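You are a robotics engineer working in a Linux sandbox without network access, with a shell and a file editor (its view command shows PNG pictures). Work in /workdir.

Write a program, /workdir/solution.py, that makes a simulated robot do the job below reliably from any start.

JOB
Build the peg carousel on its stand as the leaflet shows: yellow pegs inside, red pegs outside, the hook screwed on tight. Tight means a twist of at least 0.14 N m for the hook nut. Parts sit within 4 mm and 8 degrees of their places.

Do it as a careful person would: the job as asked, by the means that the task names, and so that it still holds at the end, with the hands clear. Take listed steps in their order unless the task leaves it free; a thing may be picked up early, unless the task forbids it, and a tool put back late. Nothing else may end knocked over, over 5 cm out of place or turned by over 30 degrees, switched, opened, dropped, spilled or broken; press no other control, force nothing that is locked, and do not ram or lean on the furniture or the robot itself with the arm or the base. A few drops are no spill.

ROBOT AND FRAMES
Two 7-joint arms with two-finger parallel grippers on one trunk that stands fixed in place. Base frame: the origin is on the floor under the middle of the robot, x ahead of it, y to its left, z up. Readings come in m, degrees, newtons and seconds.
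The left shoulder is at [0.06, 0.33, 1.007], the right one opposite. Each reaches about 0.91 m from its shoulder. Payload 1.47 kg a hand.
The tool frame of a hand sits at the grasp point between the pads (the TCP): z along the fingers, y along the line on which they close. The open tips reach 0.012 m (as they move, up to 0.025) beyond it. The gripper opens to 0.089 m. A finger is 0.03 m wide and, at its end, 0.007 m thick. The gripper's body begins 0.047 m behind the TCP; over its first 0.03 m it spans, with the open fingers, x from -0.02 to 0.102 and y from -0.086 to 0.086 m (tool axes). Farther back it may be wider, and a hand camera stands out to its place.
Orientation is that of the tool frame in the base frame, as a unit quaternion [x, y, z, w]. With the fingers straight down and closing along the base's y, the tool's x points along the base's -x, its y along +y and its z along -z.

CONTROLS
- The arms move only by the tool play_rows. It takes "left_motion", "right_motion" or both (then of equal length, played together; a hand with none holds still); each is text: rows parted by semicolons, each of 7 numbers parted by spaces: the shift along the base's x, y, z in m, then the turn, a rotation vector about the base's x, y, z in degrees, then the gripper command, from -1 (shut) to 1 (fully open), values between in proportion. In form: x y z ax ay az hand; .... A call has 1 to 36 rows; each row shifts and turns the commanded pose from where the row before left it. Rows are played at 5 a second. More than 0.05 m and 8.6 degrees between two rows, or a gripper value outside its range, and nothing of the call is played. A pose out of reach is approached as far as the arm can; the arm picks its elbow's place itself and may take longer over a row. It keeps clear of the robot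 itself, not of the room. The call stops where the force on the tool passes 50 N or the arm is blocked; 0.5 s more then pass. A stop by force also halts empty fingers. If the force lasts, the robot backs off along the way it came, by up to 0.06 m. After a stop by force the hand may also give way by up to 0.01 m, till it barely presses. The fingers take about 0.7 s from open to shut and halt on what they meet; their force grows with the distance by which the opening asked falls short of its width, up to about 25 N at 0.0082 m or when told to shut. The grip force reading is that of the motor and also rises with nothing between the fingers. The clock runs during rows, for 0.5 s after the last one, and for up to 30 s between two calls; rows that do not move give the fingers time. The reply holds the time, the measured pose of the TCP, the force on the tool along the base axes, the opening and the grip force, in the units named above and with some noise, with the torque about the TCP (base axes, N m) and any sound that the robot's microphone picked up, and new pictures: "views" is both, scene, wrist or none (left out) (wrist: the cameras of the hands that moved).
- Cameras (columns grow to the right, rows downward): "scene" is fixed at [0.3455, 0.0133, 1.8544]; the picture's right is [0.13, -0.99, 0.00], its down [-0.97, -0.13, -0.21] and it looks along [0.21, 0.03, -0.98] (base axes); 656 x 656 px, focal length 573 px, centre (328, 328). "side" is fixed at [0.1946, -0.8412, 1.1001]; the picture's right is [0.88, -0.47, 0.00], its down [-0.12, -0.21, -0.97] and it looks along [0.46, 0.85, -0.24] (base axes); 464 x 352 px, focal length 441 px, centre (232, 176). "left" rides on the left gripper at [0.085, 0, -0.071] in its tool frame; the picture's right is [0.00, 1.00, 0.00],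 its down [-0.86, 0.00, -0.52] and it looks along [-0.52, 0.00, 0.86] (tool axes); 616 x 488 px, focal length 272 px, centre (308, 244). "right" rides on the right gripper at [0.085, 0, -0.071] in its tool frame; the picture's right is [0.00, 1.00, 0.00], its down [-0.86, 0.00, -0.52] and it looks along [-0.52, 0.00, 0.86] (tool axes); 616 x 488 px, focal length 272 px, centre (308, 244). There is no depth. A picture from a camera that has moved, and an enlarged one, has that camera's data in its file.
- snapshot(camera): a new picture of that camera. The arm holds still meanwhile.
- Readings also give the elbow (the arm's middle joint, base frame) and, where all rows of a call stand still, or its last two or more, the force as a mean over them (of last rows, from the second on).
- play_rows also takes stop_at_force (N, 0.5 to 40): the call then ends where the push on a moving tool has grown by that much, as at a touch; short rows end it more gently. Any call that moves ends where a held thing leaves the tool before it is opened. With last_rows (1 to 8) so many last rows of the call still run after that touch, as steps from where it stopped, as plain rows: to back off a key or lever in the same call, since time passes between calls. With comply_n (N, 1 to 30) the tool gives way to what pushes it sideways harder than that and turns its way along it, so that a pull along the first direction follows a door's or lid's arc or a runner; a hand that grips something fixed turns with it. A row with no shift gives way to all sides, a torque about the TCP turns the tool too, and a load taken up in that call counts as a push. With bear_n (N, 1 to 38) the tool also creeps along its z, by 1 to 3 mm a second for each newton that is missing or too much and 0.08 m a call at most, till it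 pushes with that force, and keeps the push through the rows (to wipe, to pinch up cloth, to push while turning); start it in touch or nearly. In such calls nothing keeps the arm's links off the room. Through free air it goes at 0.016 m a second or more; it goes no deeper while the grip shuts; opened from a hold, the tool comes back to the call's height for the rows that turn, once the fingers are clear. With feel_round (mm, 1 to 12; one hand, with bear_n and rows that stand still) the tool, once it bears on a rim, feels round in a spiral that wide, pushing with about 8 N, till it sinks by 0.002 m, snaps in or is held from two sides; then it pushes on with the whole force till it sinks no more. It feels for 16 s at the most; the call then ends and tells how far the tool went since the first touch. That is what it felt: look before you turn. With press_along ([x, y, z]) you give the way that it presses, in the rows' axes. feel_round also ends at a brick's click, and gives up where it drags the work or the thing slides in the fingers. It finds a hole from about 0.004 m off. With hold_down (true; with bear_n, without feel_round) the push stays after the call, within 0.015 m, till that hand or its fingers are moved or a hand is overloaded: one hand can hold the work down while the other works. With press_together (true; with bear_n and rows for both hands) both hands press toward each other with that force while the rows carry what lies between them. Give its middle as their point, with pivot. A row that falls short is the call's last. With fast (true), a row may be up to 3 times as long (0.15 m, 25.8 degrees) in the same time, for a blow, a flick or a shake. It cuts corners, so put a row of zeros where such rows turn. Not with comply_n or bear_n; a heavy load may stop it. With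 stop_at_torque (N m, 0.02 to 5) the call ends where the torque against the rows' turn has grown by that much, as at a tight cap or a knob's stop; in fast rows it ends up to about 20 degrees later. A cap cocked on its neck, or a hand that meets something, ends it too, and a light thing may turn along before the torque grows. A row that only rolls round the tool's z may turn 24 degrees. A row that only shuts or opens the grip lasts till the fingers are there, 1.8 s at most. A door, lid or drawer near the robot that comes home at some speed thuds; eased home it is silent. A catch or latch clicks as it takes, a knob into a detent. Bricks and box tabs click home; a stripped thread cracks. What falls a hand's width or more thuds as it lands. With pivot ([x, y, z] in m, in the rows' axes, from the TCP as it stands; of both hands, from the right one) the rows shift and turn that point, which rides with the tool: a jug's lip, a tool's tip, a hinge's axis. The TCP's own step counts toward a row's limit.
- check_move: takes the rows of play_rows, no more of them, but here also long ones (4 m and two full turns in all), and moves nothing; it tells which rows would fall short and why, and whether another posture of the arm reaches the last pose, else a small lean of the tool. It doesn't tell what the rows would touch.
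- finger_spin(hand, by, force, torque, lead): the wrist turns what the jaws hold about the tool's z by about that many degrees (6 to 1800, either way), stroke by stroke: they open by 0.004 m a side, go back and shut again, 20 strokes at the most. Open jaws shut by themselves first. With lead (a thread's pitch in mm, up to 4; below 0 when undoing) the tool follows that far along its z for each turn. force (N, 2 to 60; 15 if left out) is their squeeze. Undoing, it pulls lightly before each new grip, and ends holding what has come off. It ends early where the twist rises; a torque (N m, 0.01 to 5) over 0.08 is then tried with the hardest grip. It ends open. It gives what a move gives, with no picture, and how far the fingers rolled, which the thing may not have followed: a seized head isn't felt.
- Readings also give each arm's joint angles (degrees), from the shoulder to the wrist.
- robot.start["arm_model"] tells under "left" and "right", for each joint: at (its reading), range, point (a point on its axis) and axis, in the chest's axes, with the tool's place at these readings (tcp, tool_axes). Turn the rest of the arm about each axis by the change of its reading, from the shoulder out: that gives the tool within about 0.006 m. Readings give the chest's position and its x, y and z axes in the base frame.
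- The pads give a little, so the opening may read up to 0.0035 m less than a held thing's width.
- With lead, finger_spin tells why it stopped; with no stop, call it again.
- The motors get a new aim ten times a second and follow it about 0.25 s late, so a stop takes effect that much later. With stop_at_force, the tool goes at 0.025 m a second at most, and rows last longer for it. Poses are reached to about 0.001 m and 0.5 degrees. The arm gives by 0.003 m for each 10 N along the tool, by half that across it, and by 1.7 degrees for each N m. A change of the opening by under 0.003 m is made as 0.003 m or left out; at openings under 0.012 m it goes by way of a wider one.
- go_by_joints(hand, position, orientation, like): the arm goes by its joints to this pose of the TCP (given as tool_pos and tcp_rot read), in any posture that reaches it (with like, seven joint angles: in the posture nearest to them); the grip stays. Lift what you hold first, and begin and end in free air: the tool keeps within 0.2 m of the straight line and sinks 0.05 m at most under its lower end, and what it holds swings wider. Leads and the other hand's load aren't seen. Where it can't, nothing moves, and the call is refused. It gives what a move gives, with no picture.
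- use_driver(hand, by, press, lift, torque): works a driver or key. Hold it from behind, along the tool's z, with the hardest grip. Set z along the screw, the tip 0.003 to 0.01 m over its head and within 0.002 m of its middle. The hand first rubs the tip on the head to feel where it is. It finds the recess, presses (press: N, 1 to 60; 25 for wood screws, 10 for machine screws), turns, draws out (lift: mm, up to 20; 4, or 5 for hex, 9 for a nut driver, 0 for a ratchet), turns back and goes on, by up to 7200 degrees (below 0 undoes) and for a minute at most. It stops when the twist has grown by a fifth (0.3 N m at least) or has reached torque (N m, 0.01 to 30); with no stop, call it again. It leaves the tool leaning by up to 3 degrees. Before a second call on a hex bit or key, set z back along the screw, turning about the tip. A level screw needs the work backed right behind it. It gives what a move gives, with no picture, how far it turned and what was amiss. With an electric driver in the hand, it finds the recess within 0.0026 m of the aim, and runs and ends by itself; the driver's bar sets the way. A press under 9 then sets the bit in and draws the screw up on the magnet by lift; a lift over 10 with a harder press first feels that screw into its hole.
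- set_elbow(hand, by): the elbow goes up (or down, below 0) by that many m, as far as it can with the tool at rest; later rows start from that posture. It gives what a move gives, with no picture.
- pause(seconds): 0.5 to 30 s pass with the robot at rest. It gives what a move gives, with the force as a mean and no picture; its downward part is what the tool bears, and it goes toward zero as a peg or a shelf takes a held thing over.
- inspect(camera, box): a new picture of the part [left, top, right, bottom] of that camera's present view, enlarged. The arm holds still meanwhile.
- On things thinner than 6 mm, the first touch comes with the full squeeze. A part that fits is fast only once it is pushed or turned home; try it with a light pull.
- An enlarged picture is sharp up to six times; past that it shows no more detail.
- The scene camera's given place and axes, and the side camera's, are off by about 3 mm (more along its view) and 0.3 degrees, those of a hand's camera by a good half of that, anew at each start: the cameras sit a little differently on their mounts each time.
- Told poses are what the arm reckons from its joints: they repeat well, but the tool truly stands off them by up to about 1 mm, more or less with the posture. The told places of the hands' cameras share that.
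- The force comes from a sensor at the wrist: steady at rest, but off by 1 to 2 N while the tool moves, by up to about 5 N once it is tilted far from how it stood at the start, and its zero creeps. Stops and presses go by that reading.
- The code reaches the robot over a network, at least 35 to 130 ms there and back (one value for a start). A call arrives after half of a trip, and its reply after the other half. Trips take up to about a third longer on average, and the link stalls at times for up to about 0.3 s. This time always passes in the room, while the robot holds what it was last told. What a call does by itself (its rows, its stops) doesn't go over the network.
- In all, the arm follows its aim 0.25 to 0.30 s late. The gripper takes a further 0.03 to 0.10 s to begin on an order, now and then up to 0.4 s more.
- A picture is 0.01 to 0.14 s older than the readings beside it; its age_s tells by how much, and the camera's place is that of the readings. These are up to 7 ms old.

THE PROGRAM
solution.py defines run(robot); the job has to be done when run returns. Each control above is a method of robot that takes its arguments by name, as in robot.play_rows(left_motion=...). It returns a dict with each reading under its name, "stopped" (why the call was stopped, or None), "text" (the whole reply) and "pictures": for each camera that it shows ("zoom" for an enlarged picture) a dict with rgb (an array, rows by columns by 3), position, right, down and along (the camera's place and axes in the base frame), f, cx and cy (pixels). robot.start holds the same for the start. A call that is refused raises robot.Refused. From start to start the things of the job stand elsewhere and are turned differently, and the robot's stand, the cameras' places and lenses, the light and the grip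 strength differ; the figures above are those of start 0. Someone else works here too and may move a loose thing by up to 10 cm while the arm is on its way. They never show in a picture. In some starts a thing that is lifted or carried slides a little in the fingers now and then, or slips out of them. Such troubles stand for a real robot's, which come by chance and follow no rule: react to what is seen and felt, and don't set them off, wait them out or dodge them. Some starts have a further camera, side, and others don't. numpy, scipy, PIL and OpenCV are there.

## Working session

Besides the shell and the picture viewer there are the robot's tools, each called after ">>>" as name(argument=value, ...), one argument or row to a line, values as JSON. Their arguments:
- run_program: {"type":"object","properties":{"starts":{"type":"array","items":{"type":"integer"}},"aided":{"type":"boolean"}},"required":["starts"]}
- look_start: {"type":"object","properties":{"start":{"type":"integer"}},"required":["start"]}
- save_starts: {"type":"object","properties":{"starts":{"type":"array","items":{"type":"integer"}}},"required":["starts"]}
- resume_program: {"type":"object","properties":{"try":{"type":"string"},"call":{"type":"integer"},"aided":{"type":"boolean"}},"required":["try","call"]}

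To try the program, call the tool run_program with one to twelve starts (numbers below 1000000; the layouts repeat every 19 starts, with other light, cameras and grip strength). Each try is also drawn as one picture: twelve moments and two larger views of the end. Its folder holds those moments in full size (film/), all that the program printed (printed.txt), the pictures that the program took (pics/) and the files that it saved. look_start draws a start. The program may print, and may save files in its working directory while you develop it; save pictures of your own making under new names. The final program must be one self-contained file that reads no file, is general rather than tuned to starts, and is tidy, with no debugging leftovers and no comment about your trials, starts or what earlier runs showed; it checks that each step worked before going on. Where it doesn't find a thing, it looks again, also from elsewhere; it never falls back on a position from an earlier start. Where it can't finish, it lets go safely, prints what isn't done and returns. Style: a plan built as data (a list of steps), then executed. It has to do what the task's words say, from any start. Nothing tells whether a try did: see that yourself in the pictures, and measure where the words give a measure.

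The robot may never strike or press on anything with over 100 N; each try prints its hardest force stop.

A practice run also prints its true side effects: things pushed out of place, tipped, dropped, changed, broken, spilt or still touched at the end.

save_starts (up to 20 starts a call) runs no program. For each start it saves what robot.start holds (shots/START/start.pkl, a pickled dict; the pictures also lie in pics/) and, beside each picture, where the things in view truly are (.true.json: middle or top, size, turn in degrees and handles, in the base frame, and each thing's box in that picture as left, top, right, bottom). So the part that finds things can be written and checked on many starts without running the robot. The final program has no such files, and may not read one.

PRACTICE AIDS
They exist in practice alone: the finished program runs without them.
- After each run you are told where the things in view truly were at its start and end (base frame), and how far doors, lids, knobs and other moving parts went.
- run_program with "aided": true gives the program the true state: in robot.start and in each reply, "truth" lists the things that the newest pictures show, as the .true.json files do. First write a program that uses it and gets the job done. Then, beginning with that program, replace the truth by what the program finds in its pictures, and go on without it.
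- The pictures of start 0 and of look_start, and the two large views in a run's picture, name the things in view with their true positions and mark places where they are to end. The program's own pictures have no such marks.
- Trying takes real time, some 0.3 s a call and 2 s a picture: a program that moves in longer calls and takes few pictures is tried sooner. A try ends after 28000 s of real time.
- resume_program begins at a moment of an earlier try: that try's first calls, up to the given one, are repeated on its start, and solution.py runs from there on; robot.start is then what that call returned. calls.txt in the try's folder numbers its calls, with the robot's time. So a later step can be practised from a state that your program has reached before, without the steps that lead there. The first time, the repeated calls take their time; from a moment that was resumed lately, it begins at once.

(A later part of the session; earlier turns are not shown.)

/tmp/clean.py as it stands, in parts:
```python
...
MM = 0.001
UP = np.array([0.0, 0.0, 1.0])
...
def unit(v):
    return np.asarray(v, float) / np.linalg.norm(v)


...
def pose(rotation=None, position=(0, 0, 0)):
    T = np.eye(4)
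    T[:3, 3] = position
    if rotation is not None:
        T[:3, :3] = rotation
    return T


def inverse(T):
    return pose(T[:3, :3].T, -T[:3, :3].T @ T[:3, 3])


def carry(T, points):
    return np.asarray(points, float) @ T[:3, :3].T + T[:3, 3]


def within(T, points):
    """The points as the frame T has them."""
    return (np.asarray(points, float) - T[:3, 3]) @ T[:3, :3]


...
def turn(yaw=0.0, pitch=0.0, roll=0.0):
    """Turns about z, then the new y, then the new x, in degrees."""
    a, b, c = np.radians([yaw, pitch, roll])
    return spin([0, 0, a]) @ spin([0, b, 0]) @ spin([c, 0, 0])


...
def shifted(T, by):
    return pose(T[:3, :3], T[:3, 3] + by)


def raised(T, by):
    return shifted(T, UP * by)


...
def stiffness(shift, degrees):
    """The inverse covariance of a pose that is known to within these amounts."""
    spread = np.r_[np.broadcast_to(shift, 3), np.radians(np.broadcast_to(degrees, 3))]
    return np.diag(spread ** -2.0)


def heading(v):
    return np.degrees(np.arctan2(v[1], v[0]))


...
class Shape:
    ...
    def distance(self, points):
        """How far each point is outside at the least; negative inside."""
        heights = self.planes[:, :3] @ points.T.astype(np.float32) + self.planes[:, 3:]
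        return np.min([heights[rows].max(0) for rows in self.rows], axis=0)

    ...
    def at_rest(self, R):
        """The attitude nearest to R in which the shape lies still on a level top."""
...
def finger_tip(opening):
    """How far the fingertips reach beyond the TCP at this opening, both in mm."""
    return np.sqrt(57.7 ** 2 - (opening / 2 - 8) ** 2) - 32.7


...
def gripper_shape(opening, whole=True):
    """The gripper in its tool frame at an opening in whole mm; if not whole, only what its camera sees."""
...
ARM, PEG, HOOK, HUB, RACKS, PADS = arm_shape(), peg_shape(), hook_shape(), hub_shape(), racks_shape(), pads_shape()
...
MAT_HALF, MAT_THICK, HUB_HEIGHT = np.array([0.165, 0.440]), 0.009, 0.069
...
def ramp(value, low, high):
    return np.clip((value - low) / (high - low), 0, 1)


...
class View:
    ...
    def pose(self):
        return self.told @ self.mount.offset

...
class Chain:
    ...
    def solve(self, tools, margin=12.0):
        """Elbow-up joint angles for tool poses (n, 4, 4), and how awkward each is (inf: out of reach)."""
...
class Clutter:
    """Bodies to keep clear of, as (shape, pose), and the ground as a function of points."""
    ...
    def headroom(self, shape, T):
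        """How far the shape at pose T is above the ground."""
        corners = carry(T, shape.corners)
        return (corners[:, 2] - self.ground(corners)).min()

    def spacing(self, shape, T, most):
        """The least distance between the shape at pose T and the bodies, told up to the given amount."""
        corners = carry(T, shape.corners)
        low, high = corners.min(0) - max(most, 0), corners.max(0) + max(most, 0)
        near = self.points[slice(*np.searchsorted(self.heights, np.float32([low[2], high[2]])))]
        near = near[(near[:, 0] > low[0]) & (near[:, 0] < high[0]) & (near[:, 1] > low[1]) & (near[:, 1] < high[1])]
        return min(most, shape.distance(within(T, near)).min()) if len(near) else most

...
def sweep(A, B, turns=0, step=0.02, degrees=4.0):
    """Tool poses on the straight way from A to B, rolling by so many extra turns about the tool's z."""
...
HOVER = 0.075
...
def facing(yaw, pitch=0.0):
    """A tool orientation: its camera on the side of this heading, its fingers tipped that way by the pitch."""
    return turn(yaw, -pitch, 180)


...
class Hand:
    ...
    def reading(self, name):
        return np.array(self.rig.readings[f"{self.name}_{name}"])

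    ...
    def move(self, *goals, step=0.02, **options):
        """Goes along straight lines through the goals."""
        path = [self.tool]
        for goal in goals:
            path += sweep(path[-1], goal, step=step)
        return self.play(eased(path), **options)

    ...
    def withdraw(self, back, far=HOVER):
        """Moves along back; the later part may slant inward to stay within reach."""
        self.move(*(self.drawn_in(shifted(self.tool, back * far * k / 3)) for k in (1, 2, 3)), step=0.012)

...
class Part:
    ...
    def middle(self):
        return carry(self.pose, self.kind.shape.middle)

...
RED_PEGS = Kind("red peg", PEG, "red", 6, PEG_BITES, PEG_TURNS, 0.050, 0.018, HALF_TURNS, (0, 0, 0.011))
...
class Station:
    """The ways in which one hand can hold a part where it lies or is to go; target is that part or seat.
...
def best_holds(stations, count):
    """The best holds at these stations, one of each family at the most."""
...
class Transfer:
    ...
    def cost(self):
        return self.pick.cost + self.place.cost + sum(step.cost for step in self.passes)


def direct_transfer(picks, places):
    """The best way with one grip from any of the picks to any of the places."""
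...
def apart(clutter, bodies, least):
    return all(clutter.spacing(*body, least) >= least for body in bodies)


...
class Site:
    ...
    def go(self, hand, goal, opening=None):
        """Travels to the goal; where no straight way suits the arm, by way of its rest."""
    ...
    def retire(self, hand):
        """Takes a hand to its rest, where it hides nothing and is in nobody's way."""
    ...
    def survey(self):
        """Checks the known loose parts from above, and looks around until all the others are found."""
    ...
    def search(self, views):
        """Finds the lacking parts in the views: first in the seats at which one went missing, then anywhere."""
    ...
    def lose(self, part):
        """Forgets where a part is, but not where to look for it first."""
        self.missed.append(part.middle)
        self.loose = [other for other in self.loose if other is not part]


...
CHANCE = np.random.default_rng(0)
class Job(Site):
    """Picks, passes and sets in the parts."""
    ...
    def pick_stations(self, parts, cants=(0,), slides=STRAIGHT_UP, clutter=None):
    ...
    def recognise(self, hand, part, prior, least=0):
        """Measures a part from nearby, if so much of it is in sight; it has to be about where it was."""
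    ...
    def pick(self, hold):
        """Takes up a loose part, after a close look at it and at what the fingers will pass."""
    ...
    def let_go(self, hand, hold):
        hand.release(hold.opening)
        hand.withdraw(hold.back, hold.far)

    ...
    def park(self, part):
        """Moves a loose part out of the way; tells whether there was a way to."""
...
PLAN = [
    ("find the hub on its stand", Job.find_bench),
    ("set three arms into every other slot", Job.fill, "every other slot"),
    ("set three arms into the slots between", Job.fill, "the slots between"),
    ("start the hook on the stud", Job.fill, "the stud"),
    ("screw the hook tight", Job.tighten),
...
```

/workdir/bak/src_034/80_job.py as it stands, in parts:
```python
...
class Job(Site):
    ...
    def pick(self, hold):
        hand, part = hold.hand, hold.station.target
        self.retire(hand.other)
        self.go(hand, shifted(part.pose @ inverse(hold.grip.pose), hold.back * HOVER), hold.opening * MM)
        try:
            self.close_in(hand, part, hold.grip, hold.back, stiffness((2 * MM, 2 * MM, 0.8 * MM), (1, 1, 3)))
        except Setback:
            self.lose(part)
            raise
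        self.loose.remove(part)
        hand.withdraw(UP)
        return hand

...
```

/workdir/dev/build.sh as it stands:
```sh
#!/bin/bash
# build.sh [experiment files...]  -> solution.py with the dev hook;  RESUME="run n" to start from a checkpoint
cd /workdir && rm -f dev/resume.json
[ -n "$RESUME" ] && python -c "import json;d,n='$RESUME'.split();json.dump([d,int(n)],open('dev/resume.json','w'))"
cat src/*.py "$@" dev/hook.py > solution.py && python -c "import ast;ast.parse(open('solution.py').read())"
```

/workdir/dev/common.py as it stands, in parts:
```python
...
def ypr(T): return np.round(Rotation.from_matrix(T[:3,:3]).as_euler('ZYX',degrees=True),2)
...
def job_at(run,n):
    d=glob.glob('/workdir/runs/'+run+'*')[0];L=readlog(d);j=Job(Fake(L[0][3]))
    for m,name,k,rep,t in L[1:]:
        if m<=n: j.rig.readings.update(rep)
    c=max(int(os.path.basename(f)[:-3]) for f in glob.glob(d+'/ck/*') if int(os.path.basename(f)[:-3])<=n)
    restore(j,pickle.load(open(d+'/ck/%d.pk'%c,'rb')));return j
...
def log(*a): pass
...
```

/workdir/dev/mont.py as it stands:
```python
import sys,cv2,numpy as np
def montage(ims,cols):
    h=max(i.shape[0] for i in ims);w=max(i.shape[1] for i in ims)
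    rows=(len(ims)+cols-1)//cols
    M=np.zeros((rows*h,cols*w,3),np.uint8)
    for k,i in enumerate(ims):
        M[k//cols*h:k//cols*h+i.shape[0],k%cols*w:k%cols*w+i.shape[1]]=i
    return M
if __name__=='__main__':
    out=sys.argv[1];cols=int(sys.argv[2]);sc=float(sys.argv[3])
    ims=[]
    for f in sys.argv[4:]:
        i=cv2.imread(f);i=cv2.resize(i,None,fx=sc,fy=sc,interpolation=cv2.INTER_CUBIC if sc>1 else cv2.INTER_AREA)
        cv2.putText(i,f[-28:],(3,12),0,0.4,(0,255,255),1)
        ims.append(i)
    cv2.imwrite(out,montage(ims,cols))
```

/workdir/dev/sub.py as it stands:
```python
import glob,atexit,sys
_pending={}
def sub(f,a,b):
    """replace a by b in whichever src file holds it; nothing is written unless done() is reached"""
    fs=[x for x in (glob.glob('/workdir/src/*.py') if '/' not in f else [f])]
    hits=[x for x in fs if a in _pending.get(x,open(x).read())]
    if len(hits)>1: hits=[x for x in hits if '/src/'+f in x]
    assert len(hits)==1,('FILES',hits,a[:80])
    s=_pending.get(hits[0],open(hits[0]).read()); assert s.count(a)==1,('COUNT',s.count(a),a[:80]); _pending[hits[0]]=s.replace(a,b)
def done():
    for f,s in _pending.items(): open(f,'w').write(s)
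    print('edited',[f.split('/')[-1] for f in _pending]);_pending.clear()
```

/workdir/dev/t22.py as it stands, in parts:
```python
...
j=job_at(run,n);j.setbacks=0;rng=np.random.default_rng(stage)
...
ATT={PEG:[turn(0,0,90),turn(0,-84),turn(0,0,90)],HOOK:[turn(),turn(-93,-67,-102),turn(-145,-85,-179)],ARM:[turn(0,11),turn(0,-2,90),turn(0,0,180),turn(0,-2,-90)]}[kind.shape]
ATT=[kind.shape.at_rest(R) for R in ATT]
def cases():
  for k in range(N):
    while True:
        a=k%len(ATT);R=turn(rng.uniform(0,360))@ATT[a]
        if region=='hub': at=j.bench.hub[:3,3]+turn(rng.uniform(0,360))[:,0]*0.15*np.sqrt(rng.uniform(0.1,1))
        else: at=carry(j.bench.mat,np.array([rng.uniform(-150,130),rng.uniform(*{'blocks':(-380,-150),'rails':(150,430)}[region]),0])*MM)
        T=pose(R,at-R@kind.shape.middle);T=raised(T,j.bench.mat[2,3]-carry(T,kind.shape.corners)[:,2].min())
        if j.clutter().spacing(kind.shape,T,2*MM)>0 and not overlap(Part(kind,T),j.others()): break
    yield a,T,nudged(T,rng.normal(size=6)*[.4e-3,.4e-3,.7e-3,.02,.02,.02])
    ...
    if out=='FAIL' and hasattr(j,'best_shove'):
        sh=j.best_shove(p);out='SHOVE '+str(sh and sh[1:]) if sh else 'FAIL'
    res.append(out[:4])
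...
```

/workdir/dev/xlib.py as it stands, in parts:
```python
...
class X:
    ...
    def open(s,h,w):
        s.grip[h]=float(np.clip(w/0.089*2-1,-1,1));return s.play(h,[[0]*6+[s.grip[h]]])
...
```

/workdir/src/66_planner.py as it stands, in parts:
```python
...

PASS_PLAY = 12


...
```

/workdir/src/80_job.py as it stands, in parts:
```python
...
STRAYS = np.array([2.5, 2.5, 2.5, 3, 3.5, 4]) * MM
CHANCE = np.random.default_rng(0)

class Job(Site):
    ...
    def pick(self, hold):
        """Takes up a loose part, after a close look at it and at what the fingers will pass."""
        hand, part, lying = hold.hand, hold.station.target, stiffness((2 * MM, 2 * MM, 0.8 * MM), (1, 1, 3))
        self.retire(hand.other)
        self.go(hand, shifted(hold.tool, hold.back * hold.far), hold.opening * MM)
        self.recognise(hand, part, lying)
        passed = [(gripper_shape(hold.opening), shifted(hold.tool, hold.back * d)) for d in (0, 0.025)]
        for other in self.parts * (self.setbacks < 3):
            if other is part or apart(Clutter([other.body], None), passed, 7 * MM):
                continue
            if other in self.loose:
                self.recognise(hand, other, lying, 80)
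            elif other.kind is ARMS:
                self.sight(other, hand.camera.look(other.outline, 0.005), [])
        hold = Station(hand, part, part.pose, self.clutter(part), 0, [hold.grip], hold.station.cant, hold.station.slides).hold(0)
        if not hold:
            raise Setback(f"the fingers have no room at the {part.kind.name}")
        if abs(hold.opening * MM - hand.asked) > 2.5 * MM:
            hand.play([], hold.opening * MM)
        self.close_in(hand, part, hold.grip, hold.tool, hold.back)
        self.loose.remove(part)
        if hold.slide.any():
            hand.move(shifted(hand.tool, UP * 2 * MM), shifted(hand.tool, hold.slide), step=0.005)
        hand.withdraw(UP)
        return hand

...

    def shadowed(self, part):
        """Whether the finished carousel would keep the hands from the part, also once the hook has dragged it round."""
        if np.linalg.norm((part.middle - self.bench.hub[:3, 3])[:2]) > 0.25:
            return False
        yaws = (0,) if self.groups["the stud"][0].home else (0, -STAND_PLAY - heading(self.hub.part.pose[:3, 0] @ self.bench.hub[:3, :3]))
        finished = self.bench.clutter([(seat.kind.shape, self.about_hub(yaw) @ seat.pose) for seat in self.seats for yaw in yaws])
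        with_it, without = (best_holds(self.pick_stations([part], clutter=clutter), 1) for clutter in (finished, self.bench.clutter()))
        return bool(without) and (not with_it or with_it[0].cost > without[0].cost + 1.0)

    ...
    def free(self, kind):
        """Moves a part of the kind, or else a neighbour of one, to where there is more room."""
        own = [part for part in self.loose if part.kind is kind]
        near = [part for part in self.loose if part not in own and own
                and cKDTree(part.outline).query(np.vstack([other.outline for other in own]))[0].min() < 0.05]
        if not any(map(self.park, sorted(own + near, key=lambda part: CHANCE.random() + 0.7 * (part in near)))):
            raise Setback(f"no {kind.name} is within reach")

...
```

```bash
cd /workdir && cat > dev/e60.py <<'E'
exec(open('/workdir/dev/sub.py').read())
sub('66','''PASS_PLAY = 12
''','''RUN_UP = 5 * MM
SHOVE_TURNS = ((0, 0), (180, 0), *itertools.product((90, -90), (0, 20, -20, 40, -40, 60, -60)))


def shoving_poses(part, forward, clutter):
    """Tool poses that have the shut fingertips low behind a part that is to go forward, each with its cost."""
    shut, cloud = gripper_shape(0), carry(part.pose, part.kind.shape.cloud)
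    for (yaw, pitch), aside, height in itertools.product(SHOVE_TURNS, (0, 3, -3, 6, -6, 9, -9), (2.5, 8)):
        R = facing(heading(forward) + yaw, pitch)
        tool = pose(R, part.middle + (aside * np.cross(UP, forward) - R @ (-13 * np.sign(pitch), 0, finger_tip(0))) * MM)
        tool = raised(tool, height * MM - clutter.headroom(shut, tool))
        while (short := RUN_UP - shut.distance(within(tool, cloud)).min()) > 0:
            tool = shifted(tool, -forward * (short + MM / 2))
        met = cloud[shut.distance(within(shifted(tool, forward * 2 * RUN_UP), cloud)) < 0]
        if len(met) > 5 and met[:, 2].min() < part.middle[2] + 3 * MM and clutter.spacing(shut, tool, 2 * MM) >= 2 * MM:
            yield tool, (pitch / 40) ** 2 + abs(aside) / 9 + 2 * ramp(len(met), 30, 6)


def shoves(hands, part, clutter, bench):
    """Pushes that bring a part over the mat to where it can be gripped, as (cost, the tool's first pose, its shift)."""
    shape, grips = part.kind.shape, [grip for grip in part.kind.grips if grip.offset == (0, 4.5)]
    least = min(clutter.spacing(shape, part.pose, 3 * MM), 3 * MM) - MM
    for forward in (bench.mat[:3, :3] @ turn(yaw)[:, 0] for yaw in range(0, 360, 15)):
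        starts = list(shoving_poses(part, forward, clutter))
        for far in np.arange(0.015, 0.23, 0.015) if starts else ():
            there = shifted(part.pose, forward * far)
            on_mat = (abs(within(bench.mat, carry(there, shape.middle))[:2]) < MAT_HALF - 0.025).all()
            if not on_mat or clutter.spacing(shape, there, 3 * MM) < least:
                break
            for hold in best_holds([Station(hand, part, there, clutter, 0, grips) for hand in hands], 1):
                yield from ((cost + hold.cost + 10 * far, tool, forward * (far + RUN_UP)) for tool, cost in starts)


PASS_PLAY = 12
''')
sub('80','''    def shadowed(self, part):''','''    def best_shove(self, part):
        """The hand, its first pose and its shift for the best push on a part that leaves the fingers room, if any."""
        shut, clutter, parts = gripper_shape(0), self.clutter(part), Clutter([p.body for p in self.parts if p is not part], None)
        options = shoves(self.hands, part, clutter, self.bench)
        for _, tool, shift in sorted(options, key=lambda option: option[0] + CHANCE.random() * min(self.setbacks, 3)):
            first, last = (shifted(T, -tool[:3, 2] * HOVER) for T in (tool, shifted(tool, shift)))
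            stops = raised(first, 0.05), first, tool, shifted(tool, shift), last, raised(last, 0.05)
            path = [T for A, B in itertools.pairwise(stops) for T in sweep(A, B, step=0.01)]
            if apart(parts, [(shut, T) for T in path], 5 * MM) and apart(clutter, [(shut, T) for T in path], 2 * MM):
                awkward = {hand: hand.chain.solve(np.array(stops[1:-1]), 4)[1].sum() for hand in self.hands}
                if np.isfinite(min(awkward.values())):
                    return min(awkward, key=awkward.get), tool, shift
        return None

    def shove(self, part):
        """Pushes a part that no hand can grip to where there is more room; tells whether there was a way to."""
        if not (best := self.best_shove(part)):
            return False
        hand, tool, shift = best
        log("shove", part.kind.name, part.middle, ypr(part.pose), hand.name, ypr(tool), shift)
        self.retire(hand.other)
        self.go(hand, shifted(tool, -tool[:3, 2] * HOVER), 0.0)
        self.recognise(hand, part, LYING, 80)
        self.lose(part)
        if not hand.move(tool, step=0.004, stop_at_force=6):
            hand.move(shifted(tool, shift), step=0.004, stop_at_force=6)
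            self.missed[-1] = part.middle + shift
            log("   shoved", tw(shifted(tool, shift), hand.tool), hand.reading("contact_force"))
            hand.move(shifted(hand.tool, -unit(shift) * 3 * MM))
        hand.withdraw(-tool[:3, 2])
        self.survey()
        return True

    def shadowed(self, part):''')
sub('80','''        hand, part, lying = hold.hand, hold.station.target, stiffness((2 * MM, 2 * MM, 0.8 * MM), (1, 1, 3))
''','''        hand, part = hold.hand, hold.station.target
''')
sub('80','self.recognise(hand, part, lying)','self.recognise(hand, part, LYING)')
sub('80','self.recognise(hand, other, lying, 80)','self.recognise(hand, other, LYING, 80)')
sub('80','CHANCE = np.random','LYING = stiffness((2 * MM, 2 * MM, 0.8 * MM), (1, 1, 3))\nCHANCE = np.random')
sub('80','''        if not any(map(self.park, sorted(own + near, key=lambda part: CHANCE.random() + 0.7 * (part in near)))):
''','''        movable = sorted(own + near, key=lambda part: CHANCE.random() + 0.7 * (part in near))
        if not any(map(self.park, movable)) and not any(map(self.shove, own)):
''')
done()
E
python dev/e60.py && python - <<'E'
s=open('/workdir/dev/t22.py').read()
s=s.replace("""        else: at=carry(""","""        elif region=='gap':
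            R=j.bench.mat[:3,:3]@turn(rng.choice([90,-90])+rng.normal()*4-heading(ATT[a][:,2]))@ATT[a]
            at=carry(j.bench.mat,np.array([-28+rng.choice([-29.1,29.1])+rng.uniform(-12,12),rng.uniform(-370,-165),0])*MM)
        else: at=carry(""")
s=s.replace("str(sh and sh[1:])","str(sh and (sh[0].name,ypr(sh[1]).round(),(sh[2]*1e3).round(),round((sh[1][2,3]-j.bench.mat[2,3]-.024)*1e3,1)))")
open('/workdir/dev/t22.py','w').write(s)
E
(timeout 560 python dev/t22.py 047_start146 464 12 24 gap > dev/o1.txt 2>&1 &) ; timeout 560 python dev/t22.py 047_start146 464 18 24 hub > dev/o2.txt 2>&1; cat dev/o1.txt dev/o2.txt
```

```text
edited ['66_planner.py', '80_job.py']
yellow peg att 0 [  -4. -284.] r285 az-94 dir82 FAIL 18s
yellow peg att 0 [   4. -224.] r224 az-94 dir-87 SHOVE ('right', array([-90.,   0., 180.]), array([   0., -155.,    0.]), np.float64(2.9)) 19s
yellow peg att 2 [   2. -211.] r212 az-94 dir-98 SHOVE ('right', array([-90.,   0., 180.]), array([   0., -170.,    0.]), np.float64(2.9)) 20s
yellow peg att 0 [ -51. -230.] r241 az-107 dir98 SHOVE ('right', array([ 90.,   0., 180.]), array([-0., 65.,  0.]), np.float64(2.9)) 17s
yellow peg att 2 [ -59. -317.] r326 az-103 dir-88 SHOVE ('right', array([ 90.,   0., 180.]), array([ -0., 200.,   0.]), np.float64(8.4)) 19s
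yellow peg att 0 [ -59. -287.] r297 az-105 dir-88 SHOVE ('right', array([ 90.,   0., 180.]), array([ -0., 170.,   0.]), np.float64(8.4)) 16s
yellow peg att 1 [ -55. -300.] r309 az-104 dir-91 SHOVE ('right', array([ 90.,   0., 180.]), array([ -0., 185.,   0.]), np.float64(8.4)) 24s
yellow peg att 0 [   9. -302.] r302 az-92 dir94 SHOVE ('right', array([-90.,   0., 180.]), array([  0., -80.,   0.]), np.float64(8.4)) 20s
yellow peg att 1 [  -3. -312.] r312 az-94 dir-87 SHOVE ('right', array([-90.,   0., 180.]), array([  0., -65.,   0.]), np.float64(2.9)) 17s
yellow peg att 2 [ -58. -269.] r280 az-106 dir-91 SHOVE ('right', array([ 90.,   0., 180.]), array([ -0., 155.,   0.]), np.float64(8.4)) 23s
yellow peg att 2 [ -53. -268.] r278 az-105 dir-94 SHOVE ('right', array([-90.,   0., 180.]), array([   0., -110.,    0.]), np.float64(8.4)) 19s
yellow peg att 1 [ -58. -233.] r246 az-108 dir-89 SHOVE ('right', array([-90.,   0., 180.]), array([   0., -140.,    0.]), np.float64(2.9)) 20s
yellow peg att 2 [ -63. -264.] r276 az-107 dir-89 SHOVE ('right', array([-90.,   0., 180.]), array([   0., -110.,    0.]), np.float64(2.9)) 21s
stage 12 gap fail 1 shove 12 / 24
red peg att 2 [-25. -53.] r69 az-130 dir135 FAIL 22s
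red peg att 1 [75. 52.] r74 az43 dir125 FAIL 22s
red peg att 2 [38. 80.] r81 az77 dir162 FAIL 22s
red peg att 0 [104.  22.] r86 az14 dir-72 FAIL 21s
red peg att 0 [-45.  45.] r79 az145 dir143 FAIL 25s
red peg att 1 [ 43. -85.] r88 az-74 dir61 FAIL 26s
red peg att 1 [109.   7.] r89 az4 dir178 FAIL 28s
red peg att 0 [105.  67.] r107 az38 dir-143 FAIL 20s
red peg att 2 [-40.   6.] r60 az175 dir-99 FAIL 26s
stage 18 hub fail 9 shove 0 / 24
```

```bash
cd /workdir && cat > dev/t42.py <<'E'
exec(open('/workdir/dev/common.py').read())
j=job_at('047_start146',464);j.setbacks=0;stage=18
order=j.arm_seats+j.groups['the stud']+j.groups['the inner holes']+j.groups['the outer holes']
for k,s in enumerate(order): s.part=Part(s.kind,s.pose) if k<stage else None
print(j.bench.hub[:3,3],heading(j.hub.part.pose[:,0]))
ATT=[PEG.at_rest(R) for R in [turn(0,0,90),turn(0,-84),turn(0,0,90)]]
for a,x,y,d in [(2,-25,-53,135),(1,75,52,125),(2,38,80,162),(0,-45,45,143),(1,43,-85,61),(2,-40,6,-99),(0,104,22,-72)]:
    R=turn(d-heading(ATT[a][:,2]))@ATT[a];T=pose(R,carry(j.bench.mat,np.array([x,y,0])*MM)-R@PEG.middle);T=raised(T,j.bench.mat[2,3]-carry(T,PEG.corners)[:,2].min())
    part=Part(RED_PEGS,T);j.loose=[part];clutter=j.clutter(part);shut=gripper_shape(0);parts=Clutter([p.body for p in j.parts if p is not part],None)
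    opts=list(shoves(j.hands,part,clutter,j.bench));c=[0,0,0,0]
    for _,tool,shift in opts:
        first, last = (shifted(T, -tool[:3, 2] * HOVER) for T in (tool, shifted(tool, shift)))
        stops = raised(first, 0.05), first, tool, shifted(tool, shift), last, raised(last, 0.05)
        r=min(h.chain.solve(np.array(stops[1:-1]), 4)[1].sum() for h in j.hands)<np.inf
        c[0]+=r
        if r:
            c[1]+=apart(parts,[(shut,T) for T in sweep(tool,stops[3],step=.01)],3*MM)
            c[2]+=apart(parts,[(shut,T) for T in sweep(first,tool,step=.01)+sweep(tool,stops[3],step=.01)],3*MM)
            c[3]+=apart(parts,[(shut,T) for T in sweep(first,tool,step=.01)+sweep(tool,stops[3],step=.01)+sweep(stops[3],last,step=.01)],3*MM)
    print((x,y),'starts',sum(len(list(shoving_poses(part,turn(yaw)[:,0],clutter))) for yaw in range(0,360,15)),'opts',len(opts),'reach,push,+in,+out',c,flush=True)
E
time python dev/t42.py
```

```text
[ 0.6799 -0.0603  0.8183] 25.915989546130085
(-25, -53) starts 2 opts 5 reach,push,+in,+out [np.int64(5), 0, 0, 0]
(75, 52) starts 3 opts 0 reach,push,+in,+out [0, 0, 0, 0]
(38, 80) starts 14 opts 45 reach,push,+in,+out [np.int64(0), 0, 0, 0]
(-45, 45) starts 0 opts 0 reach,push,+in,+out [0, 0, 0, 0]
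(43, -85) starts 8 opts 15 reach,push,+in,+out [np.int64(9), 0, 0, 0]
(-40, 6) starts 0 opts 0 reach,push,+in,+out [0, 0, 0, 0]
(104, 22) starts 1 opts 0 reach,push,+in,+out [0, 0, 0, 0]
real	1m6.928s
user	2m9.806s
sys	0m0.206s
```

```bash
cd /workdir && export OMP_NUM_THREADS=1 OPENBLAS_NUM_THREADS=1; (timeout 570 python dev/t22.py 047_start146 464 7 40 hub > dev/o1.txt 2>&1 &) ; timeout 570 python dev/t22.py 050_start157 400 9 40 hub > dev/o2.txt 2>&1; cat dev/o1.txt dev/o2.txt; grep -l "slipped" runs/0[34]*/diag.txt runs/050*/diag.txt | wc -l
```

```text
yellow peg att 0 [127. -81.] r133 az-37 dir135 FAIL 15s
yellow peg att 2 [100.  -7.] r80 az-4 dir133 FAIL 14s
yellow peg att 1 [ 55. -63.] r72 az-61 dir-178 FAIL 15s
yellow peg att 0 [ 46. -65.] r70 az-68 dir-178 FAIL 14s
yellow peg att 2 [122. -32.] r106 az-17 dir7 FAIL 14s
yellow peg att 2 [ 56. -56.] r67 az-57 dir-120 FAIL 13s
yellow peg att 2 [21. 78.] r77 az89 dir0 FAIL 14s
yellow peg att 0 [127. -43.] r115 az-22 dir21 FAIL 14s
yellow peg att 1 [155. -35.] r139 az-14 dir108 FAIL 13s
yellow peg att 1 [48. 46.] r53 az58 dir141 FAIL 14s
yellow peg att 0 [135.  65.] r131 az29 dir74 FAIL 13s
yellow peg att 1 [146.  70.] r143 az28 dir-132 FAIL 13s
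yellow peg att 0 [ 88. -16.] r70 az-13 dir-44 FAIL 14s
yellow peg att 0 [18. 68.] r67 az91 dir-162 FAIL 13s
yellow peg att 2 [158. -15.] r139 az-6 dir-112 FAIL 13s
yellow peg att 1 [ 60. -74.] r84 az-61 dir-18 FAIL 15s
yellow peg att 2 [ 91. -57.] r91 az-38 dir13 FAIL 13s
yellow peg att 2 [90. 56.] r89 az38 dir104 FAIL 13s
yellow peg att 0 [ 4. 94.] r95 az99 dir-25 FAIL 13s
yellow peg att 1 [134. -32.] r118 az-15 dir121 FAIL 16s
yellow peg att 2 [142.  -2.] r122 az0 dir-44 FAIL 13s
stage 9 hub fail 9 shove 0 / 40
24
```

```bash
cd /workdir && python - <<'E'
import glob,re,numpy as np
for f in sorted(glob.glob('runs/0[345]*/diag.txt')):
    L=open(f).read().split('\n');hub=None
    for i,l in enumerate(L):
        m=re.search(r'bench \[\s*([-\d.]+)\s+([-\d.]+)',l)
        if m: hub=np.array(m.groups(),float)
        if 'SETBACK' in l and 'slipped' in l and hub is not None:
            out=[]
            for k in L[i:i+400]:
                m=re.search(r"plan \('(\w+ ?\w*)', array\(\[\s*([-\d. ]+),\s*([-\d. ]+),\s*([-\d. ]+)\]\), array\(\[(.*?)\]",k)
                if m and m.group(1) in l:
                    ang=np.array(m.group(5).split(','),float)
                    if max(abs(ang[1:]))>30 or 'peg' not in l:
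                        p=np.array(m.groups()[1:4],float);out=[((p[:2]-hub)*1e3).round(),'r',round(np.linalg.norm(p[:2]-hub)*1e3),p[2]];break
            print(f.split('/')[1],l.split(':')[-1][:18],*out)
E
```

```text
034_start3  the arm slipped o [108. 303.] r 322 0.768
036_start7  the arm slipped o [-56. 400.] r 404 0.771
037_start7  the arm slipped o [-131.  205.] r 243 0.758
037_start7  the yellow peg sl [  44. -229.] r 233 0.759
038_start27  the red peg slipp
038_start34  the red peg slipp
039_start37  the arm slipped o [-103.  409.] r 422 0.769
040_start100  the yellow peg sl [-95. 154.] r 181 0.756
040_start109  the arm slipped o [-20. 264.] r 265 0.775
041_start112  the arm slipped o [ 20. 481.] r 482 0.76
041_start116  the arm slipped o [-183.  370.] r 413 0.758
043_start124  the arm slipped o [-22. 308.] r 309 0.784
043_start124  the yellow peg sl [-144.  109.] r 181 0.759
043_start124  the yellow peg sl [-144.  109.] r 181 0.759
043_start124  the red peg slipp
045_start124  the arm slipped o [-56. 224.] r 231 0.772
045_start129  the red peg slipp
046_start135  the arm slipped o [-190.  307.] r 361 0.759
047_start141  the yellow peg sl [-159.  136.] r 209 0.759
047_start141  the hook slipped  [-158.   14.] r 158 0.749
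047_start141  the yellow peg sl [-159.  136.] r 209 0.759
047_start142  the red peg slipp [  85. -166.] r 186 0.757
049_start149  the arm slipped o [-123.  158.] r 201 0.77
049_start150  the arm slipped o [ 57. 140.] r 152 0.769
049_start151  the hook slipped  [-173.  294.] r 341 0.778
049_start154  the yellow peg sl [-110.  111.] r 156 0.759
049_start154  the arm slipped o [-68. 155.] r 169 0.759
050_start157  the arm slipped o [-54. 453.] r 457 0.76
050_start159  the yellow peg sl [-106. -106.] r 149 0.759
050_start161  the yellow peg sl [  51. -468.] r 471 0.748
050_start168  the arm slipped o [-190.  194.] r 271 0.758
```

```bash
cd /workdir && cat > dev/e61.py <<'E'
exec(open('/workdir/dev/sub.py').read())
s=open('/workdir/src/66_planner.py').read()
a=s.index('RUN_UP = 5');b=s.index('def shoves(')
sub('66',s[a:b],'''RUN_UP = 5 * MM


def shoving_poses(part, forward, clutter):
    """Tool poses that have the shut fingertips low behind a part that is to go forward, each with its cost."""
    shut, cloud = gripper_shape(0), carry(part.pose, part.kind.shape.cloud)
    for yaw, aside, height in itertools.product(range(0, 360, 90), np.arange(-10, 11, 2) * MM, (2.5 * MM, 8 * MM)):
        tool = pose(facing(heading(forward) + yaw), part.middle + aside * np.cross(UP, forward))
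        tool = raised(tool, height - clutter.headroom(shut, tool))
        while (short := RUN_UP - shut.distance(within(tool, cloud)).min()) > 0:
            tool = shifted(tool, -forward * (short + MM / 2))
        met = (shut.distance(within(shifted(tool, forward * 2 * RUN_UP), cloud)) < 0).sum()
        room = clutter.spacing(shut, tool, 6 * MM)
        if met > 5 and room >= 2 * MM:
            yield tool, 50 * abs(aside) + 2 * ramp(met, 30, 6) + ramp(room, 6 * MM, 2 * MM)


''')
sub('80','''            first, last = (shifted(T, -tool[:3, 2] * HOVER) for T in (tool, shifted(tool, shift)))
            stops = raised(first, 0.05), first, tool, shifted(tool, shift), last, raised(last, 0.05)
            path = [T for A, B in itertools.pairwise(stops) for T in sweep(A, B, step=0.01)]
            if apart(parts, [(shut, T) for T in path], 5 * MM) and apart(clutter, [(shut, T) for T in path], 2 * MM):
                awkward = {hand: hand.chain.solve(np.array(stops[1:-1]), 4)[1].sum() for hand in self.hands}
''','''            stops = [shifted(tool, by) for by in (UP * HOVER, 0, shift, shift + UP * HOVER)]
            path = [(shut, T) for A, B in itertools.pairwise(stops) for T in sweep(A, B, step=0.01)]
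            if apart(parts, path, 6 * MM) and apart(clutter, path, 2 * MM):
                awkward = {hand: hand.chain.solve(np.array(stops), 4)[1].sum() for hand in self.hands}
''')
sub('80','self.go(hand, shifted(tool, -tool[:3, 2] * HOVER), 0.0)','self.go(hand, raised(tool, HOVER), 0.0)')
sub('80','''        hand.withdraw(-tool[:3, 2])
        self.survey()''','''        hand.withdraw(UP)
        self.survey()''')
done()
E
python dev/e61.py; export OMP_NUM_THREADS=1 OPENBLAS_NUM_THREADS=1; (timeout 570 python dev/t22.py 047_start146 464 12 50 gap > dev/o1.txt 2>&1 &) ; timeout 570 python dev/t22.py 050_start157 400 21 50 gap > dev/o2.txt 2>&1; sleep 5; cat dev/o1.txt dev/o2.txt | sed 's/array//g; s/np.float64//; s/  */ /g'
```

```text
edited ['66_planner.py', '80_job.py']
yellow peg att 1 [74. 53.] r75 az44 dir1 FAIL 15s
Traceback (most recent call last):
 File "/workdir/dev/t22.py", line 10, in <module>
 j.loose=[];seat=order[stage];kind=seat.kind;group=[g for g in j.groups.values() if seat in g][0]
 ~~~~~^^^^^^^
IndexError: list index out of range
```

```bash
cd /workdir && pkill -f t22.py; sleep 1; export OMP_NUM_THREADS=1 OPENBLAS_NUM_THREADS=1; timeout 560 python dev/t22.py 047_start146 464 12 44 gap > dev/o3.txt 2>&1 & timeout 560 python dev/t22.py 050_start157 400 17 44 gap > dev/o4.txt 2>&1; wait; cat dev/o3.txt dev/o4.txt | sed 's/array//g; s/np.float64//; s/  */ /g'
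```

```text
yellow peg att 0 [ -4. -284.] r285 az-94 dir82 SHOVE ('right', ([-90., 0., 180.]), ([ -0., 110., 0.]), (2.9)) 12s
yellow peg att 0 [ 4. -224.] r224 az-94 dir-87 SHOVE ('right', ([-90., 0., 180.]), ([ 0., -155., 0.]), (2.9)) 10s
yellow peg att 2 [ 2. -211.] r212 az-94 dir-98 FAIL 11s
yellow peg att 0 [ -51. -230.] r241 az-107 dir98 SHOVE ('right', ([ 90., 0., 180.]), ([-0., 65., 0.]), (2.9)) 11s
yellow peg att 2 [ -59. -317.] r326 az-103 dir-88 SHOVE ('right', ([-90., 0., 180.]), ([ 0., -50., 0.]), (2.9)) 11s
yellow peg att 0 [ -59. -287.] r297 az-105 dir-88 SHOVE ('right', ([-90., 0., 180.]), ([ 0., -80., 0.]), (2.9)) 11s
yellow peg att 1 [ -55. -300.] r309 az-104 dir-91 SHOVE ('right', ([-90., 0., 180.]), ([ 0., -65., 0.]), (2.9)) 12s
yellow peg att 0 [ 9. -302.] r302 az-92 dir94 SHOVE ('right', ([-90., 0., 180.]), ([ 0., -80., 0.]), (8.4)) 11s
yellow peg att 1 [ -3. -312.] r312 az-94 dir-87 SHOVE ('right', ([-90., 0., 180.]), ([ 0., -65., 0.]), (2.9)) 12s
yellow peg att 2 [ -58. -269.] r280 az-106 dir-91 SHOVE ('right', ([-90., 0., 180.]), ([ 0., -110., 0.]), (2.9)) 11s
yellow peg att 2 [ -53. -268.] r278 az-105 dir-94 SHOVE ('right', ([-90., 0., 180.]), ([ 0., -110., 0.]), (2.9)) 11s
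yellow peg att 1 [ -58. -233.] r246 az-108 dir-89 SHOVE ('right', ([-90., 0., 180.]), ([ -0., 125., 0.]), (8.4)) 12s
yellow peg att 2 [ -63. -264.] r276 az-107 dir-89 SHOVE ('right', ([ 90., 0., 180.]), ([ -0., 140., 0.]), (8.4)) 11s
yellow peg att 1 [ 4. -316.] r317 az-92 dir80 SHOVE ('right', ([-90., 0., 180.]), ([ 0., -80., 0.]), (8.4)) 12s
yellow peg att 2 [ -62. -249.] r262 az-108 dir79 SHOVE ('right', ([ 90., 0., 180.]), ([-0., 95., 0.]), (2.9)) 11s
yellow peg att 0 [ -0. -303.] r303 az-93 dir88 SHOVE ('right', ([-90., 0., 180.]), ([ 0., -110., 0.]), (8.4)) 11s
yellow peg att 1 [ 3. -318.] r318 az-92 dir-90 SHOVE ('right', ([-90., 0., 180.]), ([ 0., -50., 0.]), (2.9)) 12s
yellow peg att 2 [ -60. -289.] r300 az-105 dir88 SHOVE ('right', ([ 90., 0., 180.]), ([ -0., 125., 0.]), (2.9)) 11s
yellow peg att 2 [ -58. -279.] r289 az-105 dir88 SHOVE ('right', ([-90., 0., 180.]), ([ 0., -95., 0.]), (8.4)) 10s
yellow peg att 1 [ -50. -260.] r269 az-104 dir91 SHOVE ('right', ([-90., 0., 180.]), ([ 0., -140., 0.]), (8.4)) 12s
yellow peg att 2 [ 5. -336.] r336 az-92 dir-87 SHOVE ('right', ([-90., 0., 180.]), ([ 0., -80., 0.]), (2.9)) 10s
yellow peg att 2 [ -57. -313.] r322 az-103 dir93 SHOVE ('right', ([ 90., 0., 180.]), ([ -0., 140., 0.]), (2.9)) 10s
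yellow peg att 0 [ 3. -322.] r322 az-92 dir-90 SHOVE ('right', ([-90., 0., 180.]), ([ 0., -50., 0.]), (2.9)) 10s
yellow peg att 1 [ -6. -287.] r288 az-95 dir-88 SHOVE ('right', ([-90., 0., 180.]), ([ -0., 140., 0.]), (8.4)) 12s
yellow peg att 1 [ 2. -226.] r227 az-94 dir90 SHOVE ('right', ([-90., 0., 180.]), ([ 0., -170., 0.]), (8.4)) 10s
stage 12 gap fail 1 shove 24 / 44
red peg att 0 [ -61. -326.] r336 az-103 dir87 SHOVE ('right', ([ 90., 0., 180.]), ([ -0., 170., 0.]), (8.4)) 12s
red peg att 1 [ -6. -330.] r331 az-94 dir89 SHOVE ('right', ([-90., 0., 180.]), ([ 0., -65., 0.]), (8.4)) 12s
red peg att 1 [ -8. -285.] r286 az-95 dir-84 FAIL 12s
red peg att 2 [ -59. -275.] r286 az-105 dir-89 SHOVE ('right', ([-90., 0., 180.]), ([ 0., -95., 0.]), (2.9)) 11s
red peg att 0 [ -8. -260.] r261 az-95 dir84 SHOVE ('right', ([-90., 0., 180.]), ([ 0., -155., 0.]), (8.4)) 11s
red peg att 0 [ 4. -253.] r253 az-93 dir-86 SHOVE ('right', ([-90., 0., 180.]), ([ 0., -125., 0.]), (2.9)) 11s
red peg att 0 [ -2. -315.] r315 az-93 dir88 SHOVE ('right', ([-90., 0., 180.]), ([ -0., 140., 0.]), (2.9)) 11s
red peg att 2 [ 6. -303.] r303 az-92 dir-88 SHOVE ('right', ([-90., 0., 180.]), ([ 0., -110., 0.]), (8.4)) 11s
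red peg att 0 [ 6. -340.] r340 az-92 dir89 SHOVE ('right', ([-90., 0., 180.]), ([ 0., -80., 0.]), (8.4)) 11s
red peg att 1 [ -4. -264.] r265 az-95 dir-90 SHOVE ('right', ([-90., 0., 180.]), ([ 0., -110., 0.]), (2.9)) 12s
red peg att 2 [ 6. -314.] r314 az-92 dir-95 SHOVE ('right', ([-90., 0., 180.]), ([ 0., -65., 0.]), (8.4)) 11s
red peg att 0 [ -60. -283.] r294 az-105 dir92 SHOVE ('right', ([ 90., 0., 180.]), ([ -0., 110., 0.]), (2.9)) 11s
red peg att 1 [ 6. -253.] r253 az-93 dir-92 SHOVE ('right', ([-90., 0., 180.]), ([ 0., -125., 0.]), (2.9)) 12s
red peg att 2 [ -61. -212.] r227 az-110 dir89 SHOVE ('right', ([ 90., 0., 180.]), ([-0., 50., 0.]), (2.9)) 11s
red peg att 1 [ -7. -248.] r250 az-96 dir-89 SHOVE ('right', ([-90., 0., 180.]), ([ 0., -125., 0.]), (2.9)) 12s
red peg att 0 [ -59. -315.] r325 az-103 dir95 SHOVE ('right', ([-90., 0., 180.]), ([ -0., 200., 0.]), (2.9)) 11s
red peg att 0 [ -55. -253.] r263 az-106 dir89 SHOVE ('right', ([ 90., 0., 180.]), ([-0., 80., 0.]), (2.9)) 11s
red peg att 1 [ -51. -209.] r221 az-108 dir90 SHOVE ('right', ([-90., 0., 180.]), ([ 0., -185., 0.]), (2.9)) 13s
red peg att 1 [ -48. -335.] r342 az-101 dir-95 SHOVE ('right', ([-90., 0., 180.]), ([ -0., 215., 0.]), (2.9)) 11s
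red peg att 2 [ -60. -206.] r220 az-111 dir-90 SHOVE ('right', ([-90., 0., 180.]), ([-0., 95., 0.]), (8.4)) 11s
red peg att 2 [ -1. -236.] r237 az-95 dir-90 SHOVE ('right', ([-90., 0., 180.]), ([ 0., -140., 0.]), (2.9)) 11s
red peg att 0 [ -61. -276.] r287 az-106 dir90 SHOVE ('right', ([ 90., 0., 180.]), ([ -0., 110., 0.]), (2.9)) 10s
red peg att 1 [ -61. -237.] r251 az-108 dir86 SHOVE ('right', ([-90., 0., 180.]), ([ 0., -155., 0.]), (8.4)) 11s
stage 17 gap fail 1 shove 22 / 44
```

```bash
cd /workdir && cat > dev/e62.py <<'E'
exec(open('/workdir/dev/sub.py').read())
sub('66','least = min(clutter.spacing(shape, part.pose, 3 * MM), 3 * MM) - MM','least = clutter.spacing(shape, part.pose, 3 * MM) - 2 * MM')
done()
E
python dev/e62.py; cat > dev/x16.py <<'E'


def gap_test(self):
    rng=np.random.default_rng(int(self.bench.hub[0,3]*1e6)+self.surveys)
    self.survey()
    for k in range(5):
        if getattr(self,'tests',0)>=5: return
        self.tests=getattr(self,'tests',0)+1
        pegs=[p for p in self.loose if p.kind.shape is PEG and p.pose[2,2]>.9];tr=None
        for _ in range(40):
            part=pegs[rng.integers(len(pegs))];sign=rng.choice([90,-90]);roll=rng.choice([0,90])
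            R=self.bench.mat[:3,:3]@turn(sign,40)@turn(roll)
            tip=carry(self.bench.mat,np.array([-28+rng.choice([-29.1,29.1])+rng.uniform(-7,7),rng.uniform(-310,-230)-np.sign(sign)*25,7])*MM)
            at=pose(R,tip+R[:,2]*.05)
            if self.clutter(part).spacing(PEG,at,3*MM)<1.5*MM: continue
            tr=direct_transfer(self.pick_stations([part]),[Station(h,part,at,self.clutter(part)) for h in self.hands])
            if tr: break
        if not tr: log('no transfer');continue
        log('=== TEST',self.tests,tip,sign,roll)
        hand=self.pick(tr.pick);self.go(hand,raised(at,.04)@inverse(hand.grip));hand.move(at@inverse(hand.grip),step=.008)
        self.let_go(hand,tr.place);self.lose(part);self.survey()
        def stray(): return min((p for p in self.loose if p.kind is part.kind and p.pose[2,2]<.9 and not getattr(p,'old',0)),key=lambda p:np.linalg.norm(p.middle-tip),default=None)
        for n in range(4):
            p=stray()
            if not p: log('=== no stray');break
            log('=== stray at',(within(self.bench.mat,p.middle)*1e3).round(1),'dir',round(heading(p.pose[:3,2]@self.bench.mat[:3,:3])),'xz %.2f'%p.pose[2,0])
            if self.park(p):
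                log('=== parked')
                for q in self.loose:
                    if q.pose[2,2]<.9: q.old=1
                break
            if not self.shove(p): log('=== NO SHOVE');p.old=1;break
Job.gap_test=gap_test
PLAN[1:]=[('gap',Job.gap_test)]
E
dev/build.sh dev/x16.py && echo ok
```

```text
edited ['66_planner.py']
ok
```

>>> run_program(
  starts=[13,4],
  aided=true,
)

```text
start 13: the program ran to its end; ended at 1312 s after 833 calls; force stops 0; side effects: none; picture: runs/052_start13/film.png
truly, at the start (base frame, m): carousel arm middle [0.722, 0.384, 0.752], turned 31.0 degrees; hanging peg middle [0.507, -0.449, 0.779], turned 58.0 degrees; hanging peg middle [0.547, -0.441, 0.779], turned -164.0 degrees; carousel arm middle [0.675, 0.296, 0.768], turned 0.0 degrees; hanging peg middle [0.755, -0.066, 0.779], turned -84.0 degrees; hanging peg middle [0.762, -0.415, 0.779], turned 93.0 degrees; carousel arm middle [0.675, 0.252, 0.768], turned 0.0 degrees; hanging peg middle [0.741, -0.352, 0.779], turned -157.0 degrees; hanging peg middle [0.544, -0.029, 0.779], turned -38.0 degrees; carousel arm middle [0.79, 0.219, 0.756], turned 76.0 degrees; hanging peg middle [0.608, -0.495, 0.779], turned -139.0 degrees; hanging peg middle [0.52, -0.28, 0.779], turned -53.0 degrees; carousel arm middle [0.639, 0.152, 0.771], turned -140.0 degrees; hanging peg middle [0.714, -0.265, 0.779], turned -59.0 degrees; hanging peg middle [0.665, -0.433, 0.779], turned -119.0 degrees; carousel arm middle [0.618, 0.067, 0.756], turned 152.0 degrees
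truly, at the end (base frame, m): carousel arm middle [0.722, 0.384, 0.752], turned 31.0 degrees; hanging peg middle [0.507, -0.449, 0.779], turned 58.0 degrees; hanging peg middle [0.606, -0.228, 0.757], turned 89.0 degrees; carousel arm middle [0.675, 0.296, 0.768], turned 0.0 degrees; hanging peg middle [0.664, -0.18, 0.756], turned 0.0 degrees; hanging peg middle [0.762, -0.415, 0.779], turned 93.0 degrees; carousel arm middle [0.675, 0.252, 0.768], turned 0.0 degrees; hanging peg middle [0.601, -0.329, 0.757], turned -90.0 degrees; hanging peg middle [0.665, -0.344, 0.756], turned 180.0 degrees; carousel arm middle [0.79, 0.219, 0.756], turned 76.0 degrees; hanging peg middle [0.608, -0.495, 0.779], turned -139.0 degrees; hanging peg middle [0.561, 0.2, 0.757], turned 179.0 degrees; carousel arm middle [0.639, 0.152, 0.771], turned -140.0 degrees; hanging peg middle [0.714, -0.265, 0.779], turned -59.0 degrees; hanging peg middle [0.665, -0.433, 0.779], turned -119.0 degrees; carousel arm middle [0.618, 0.067, 0.756], turned 152.0 degrees
Setback: the fingers have no room at the red peg.
Setback: the fingers have no room at the yellow peg.
The carousel is built.
real 1529 s, cpu 374 s, calls 834

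start 4: the program ran to its end; ended at 1033 s after 673 calls; force stops 0; side effects: none; picture: runs/052_start4/film.png
truly, at the start (base frame, m): carousel arm middle [0.547, 0.35, 0.756], turned -85.0 degrees; hanging peg middle [0.742, -0.281, 0.779], turned -111.0 degrees; hanging peg middle [0.606, -0.211, 0.779], turned -74.0 degrees; carousel arm middle [0.718, 0.463, 0.752], turned 87.0 degrees; hanging peg middle [0.51, 0.091, 0.779], turned 146.0 degrees; hanging peg middle [0.52, -0.342, 0.779], turned 170.0 degrees; carousel arm middle [0.777, 0.293, 0.756], turned 95.0 degrees; hanging peg middle [0.592, -0.386, 0.779], turned 179.0 degrees; hanging peg middle [0.782, -0.059, 0.779], turned 3.0 degrees; carousel arm middle [0.675, 0.308, 0.768], turned 0.0 degrees; hanging peg middle [0.594, -0.332, 0.779], turned -170.0 degrees; hanging peg middle [0.505, -0.194, 0.779], turned -105.0 degrees; carousel arm middle [0.675, 0.264, 0.768], turned 0.0 degrees; hanging peg middle [0.712, 0.112, 0.779], turned 169.0 degrees; hanging peg middle [0.736, -0.218, 0.779], turned -106.0 degrees; carousel arm middle [0.619, 0.164, 0.756], turned -7.0 degrees
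truly, at the end (base frame, m): carousel arm middle [0.547, 0.35, 0.756], turned -85.0 degrees; hanging peg middle [0.661, -0.121, 0.756], turned 0.0 degrees; hanging peg middle [0.606, -0.211, 0.779], turned -74.0 degrees; carousel arm middle [0.718, 0.463, 0.752], turned 87.0 degrees; hanging peg middle [0.58, 0.219, 0.756], turned 89.0 degrees; hanging peg middle [0.52, -0.342, 0.779], turned 171.0 degrees; carousel arm middle [0.777, 0.293, 0.756], turned 95.0 degrees; hanging peg middle [0.592, -0.386, 0.779], turned 179.0 degrees; hanging peg middle [0.782, -0.059, 0.779], turned 3.0 degrees; carousel arm middle [0.675, 0.308, 0.768], turned 0.0 degrees; hanging peg middle [0.604, -0.25, 0.757], turned 80.0 degrees; hanging peg middle [0.505, -0.194, 0.779], turned -105.0 degrees; carousel arm middle [0.675, 0.264, 0.768], turned 0.0 degrees; hanging peg middle [0.661, -0.215, 0.756], turned 0.0 degrees; hanging peg middle [0.736, -0.218, 0.779], turned -106.0 degrees; carousel arm middle [0.619, 0.164, 0.756], turned -7.0 degrees
The carousel is built.
real 1188 s, cpu 241 s, calls 674
```

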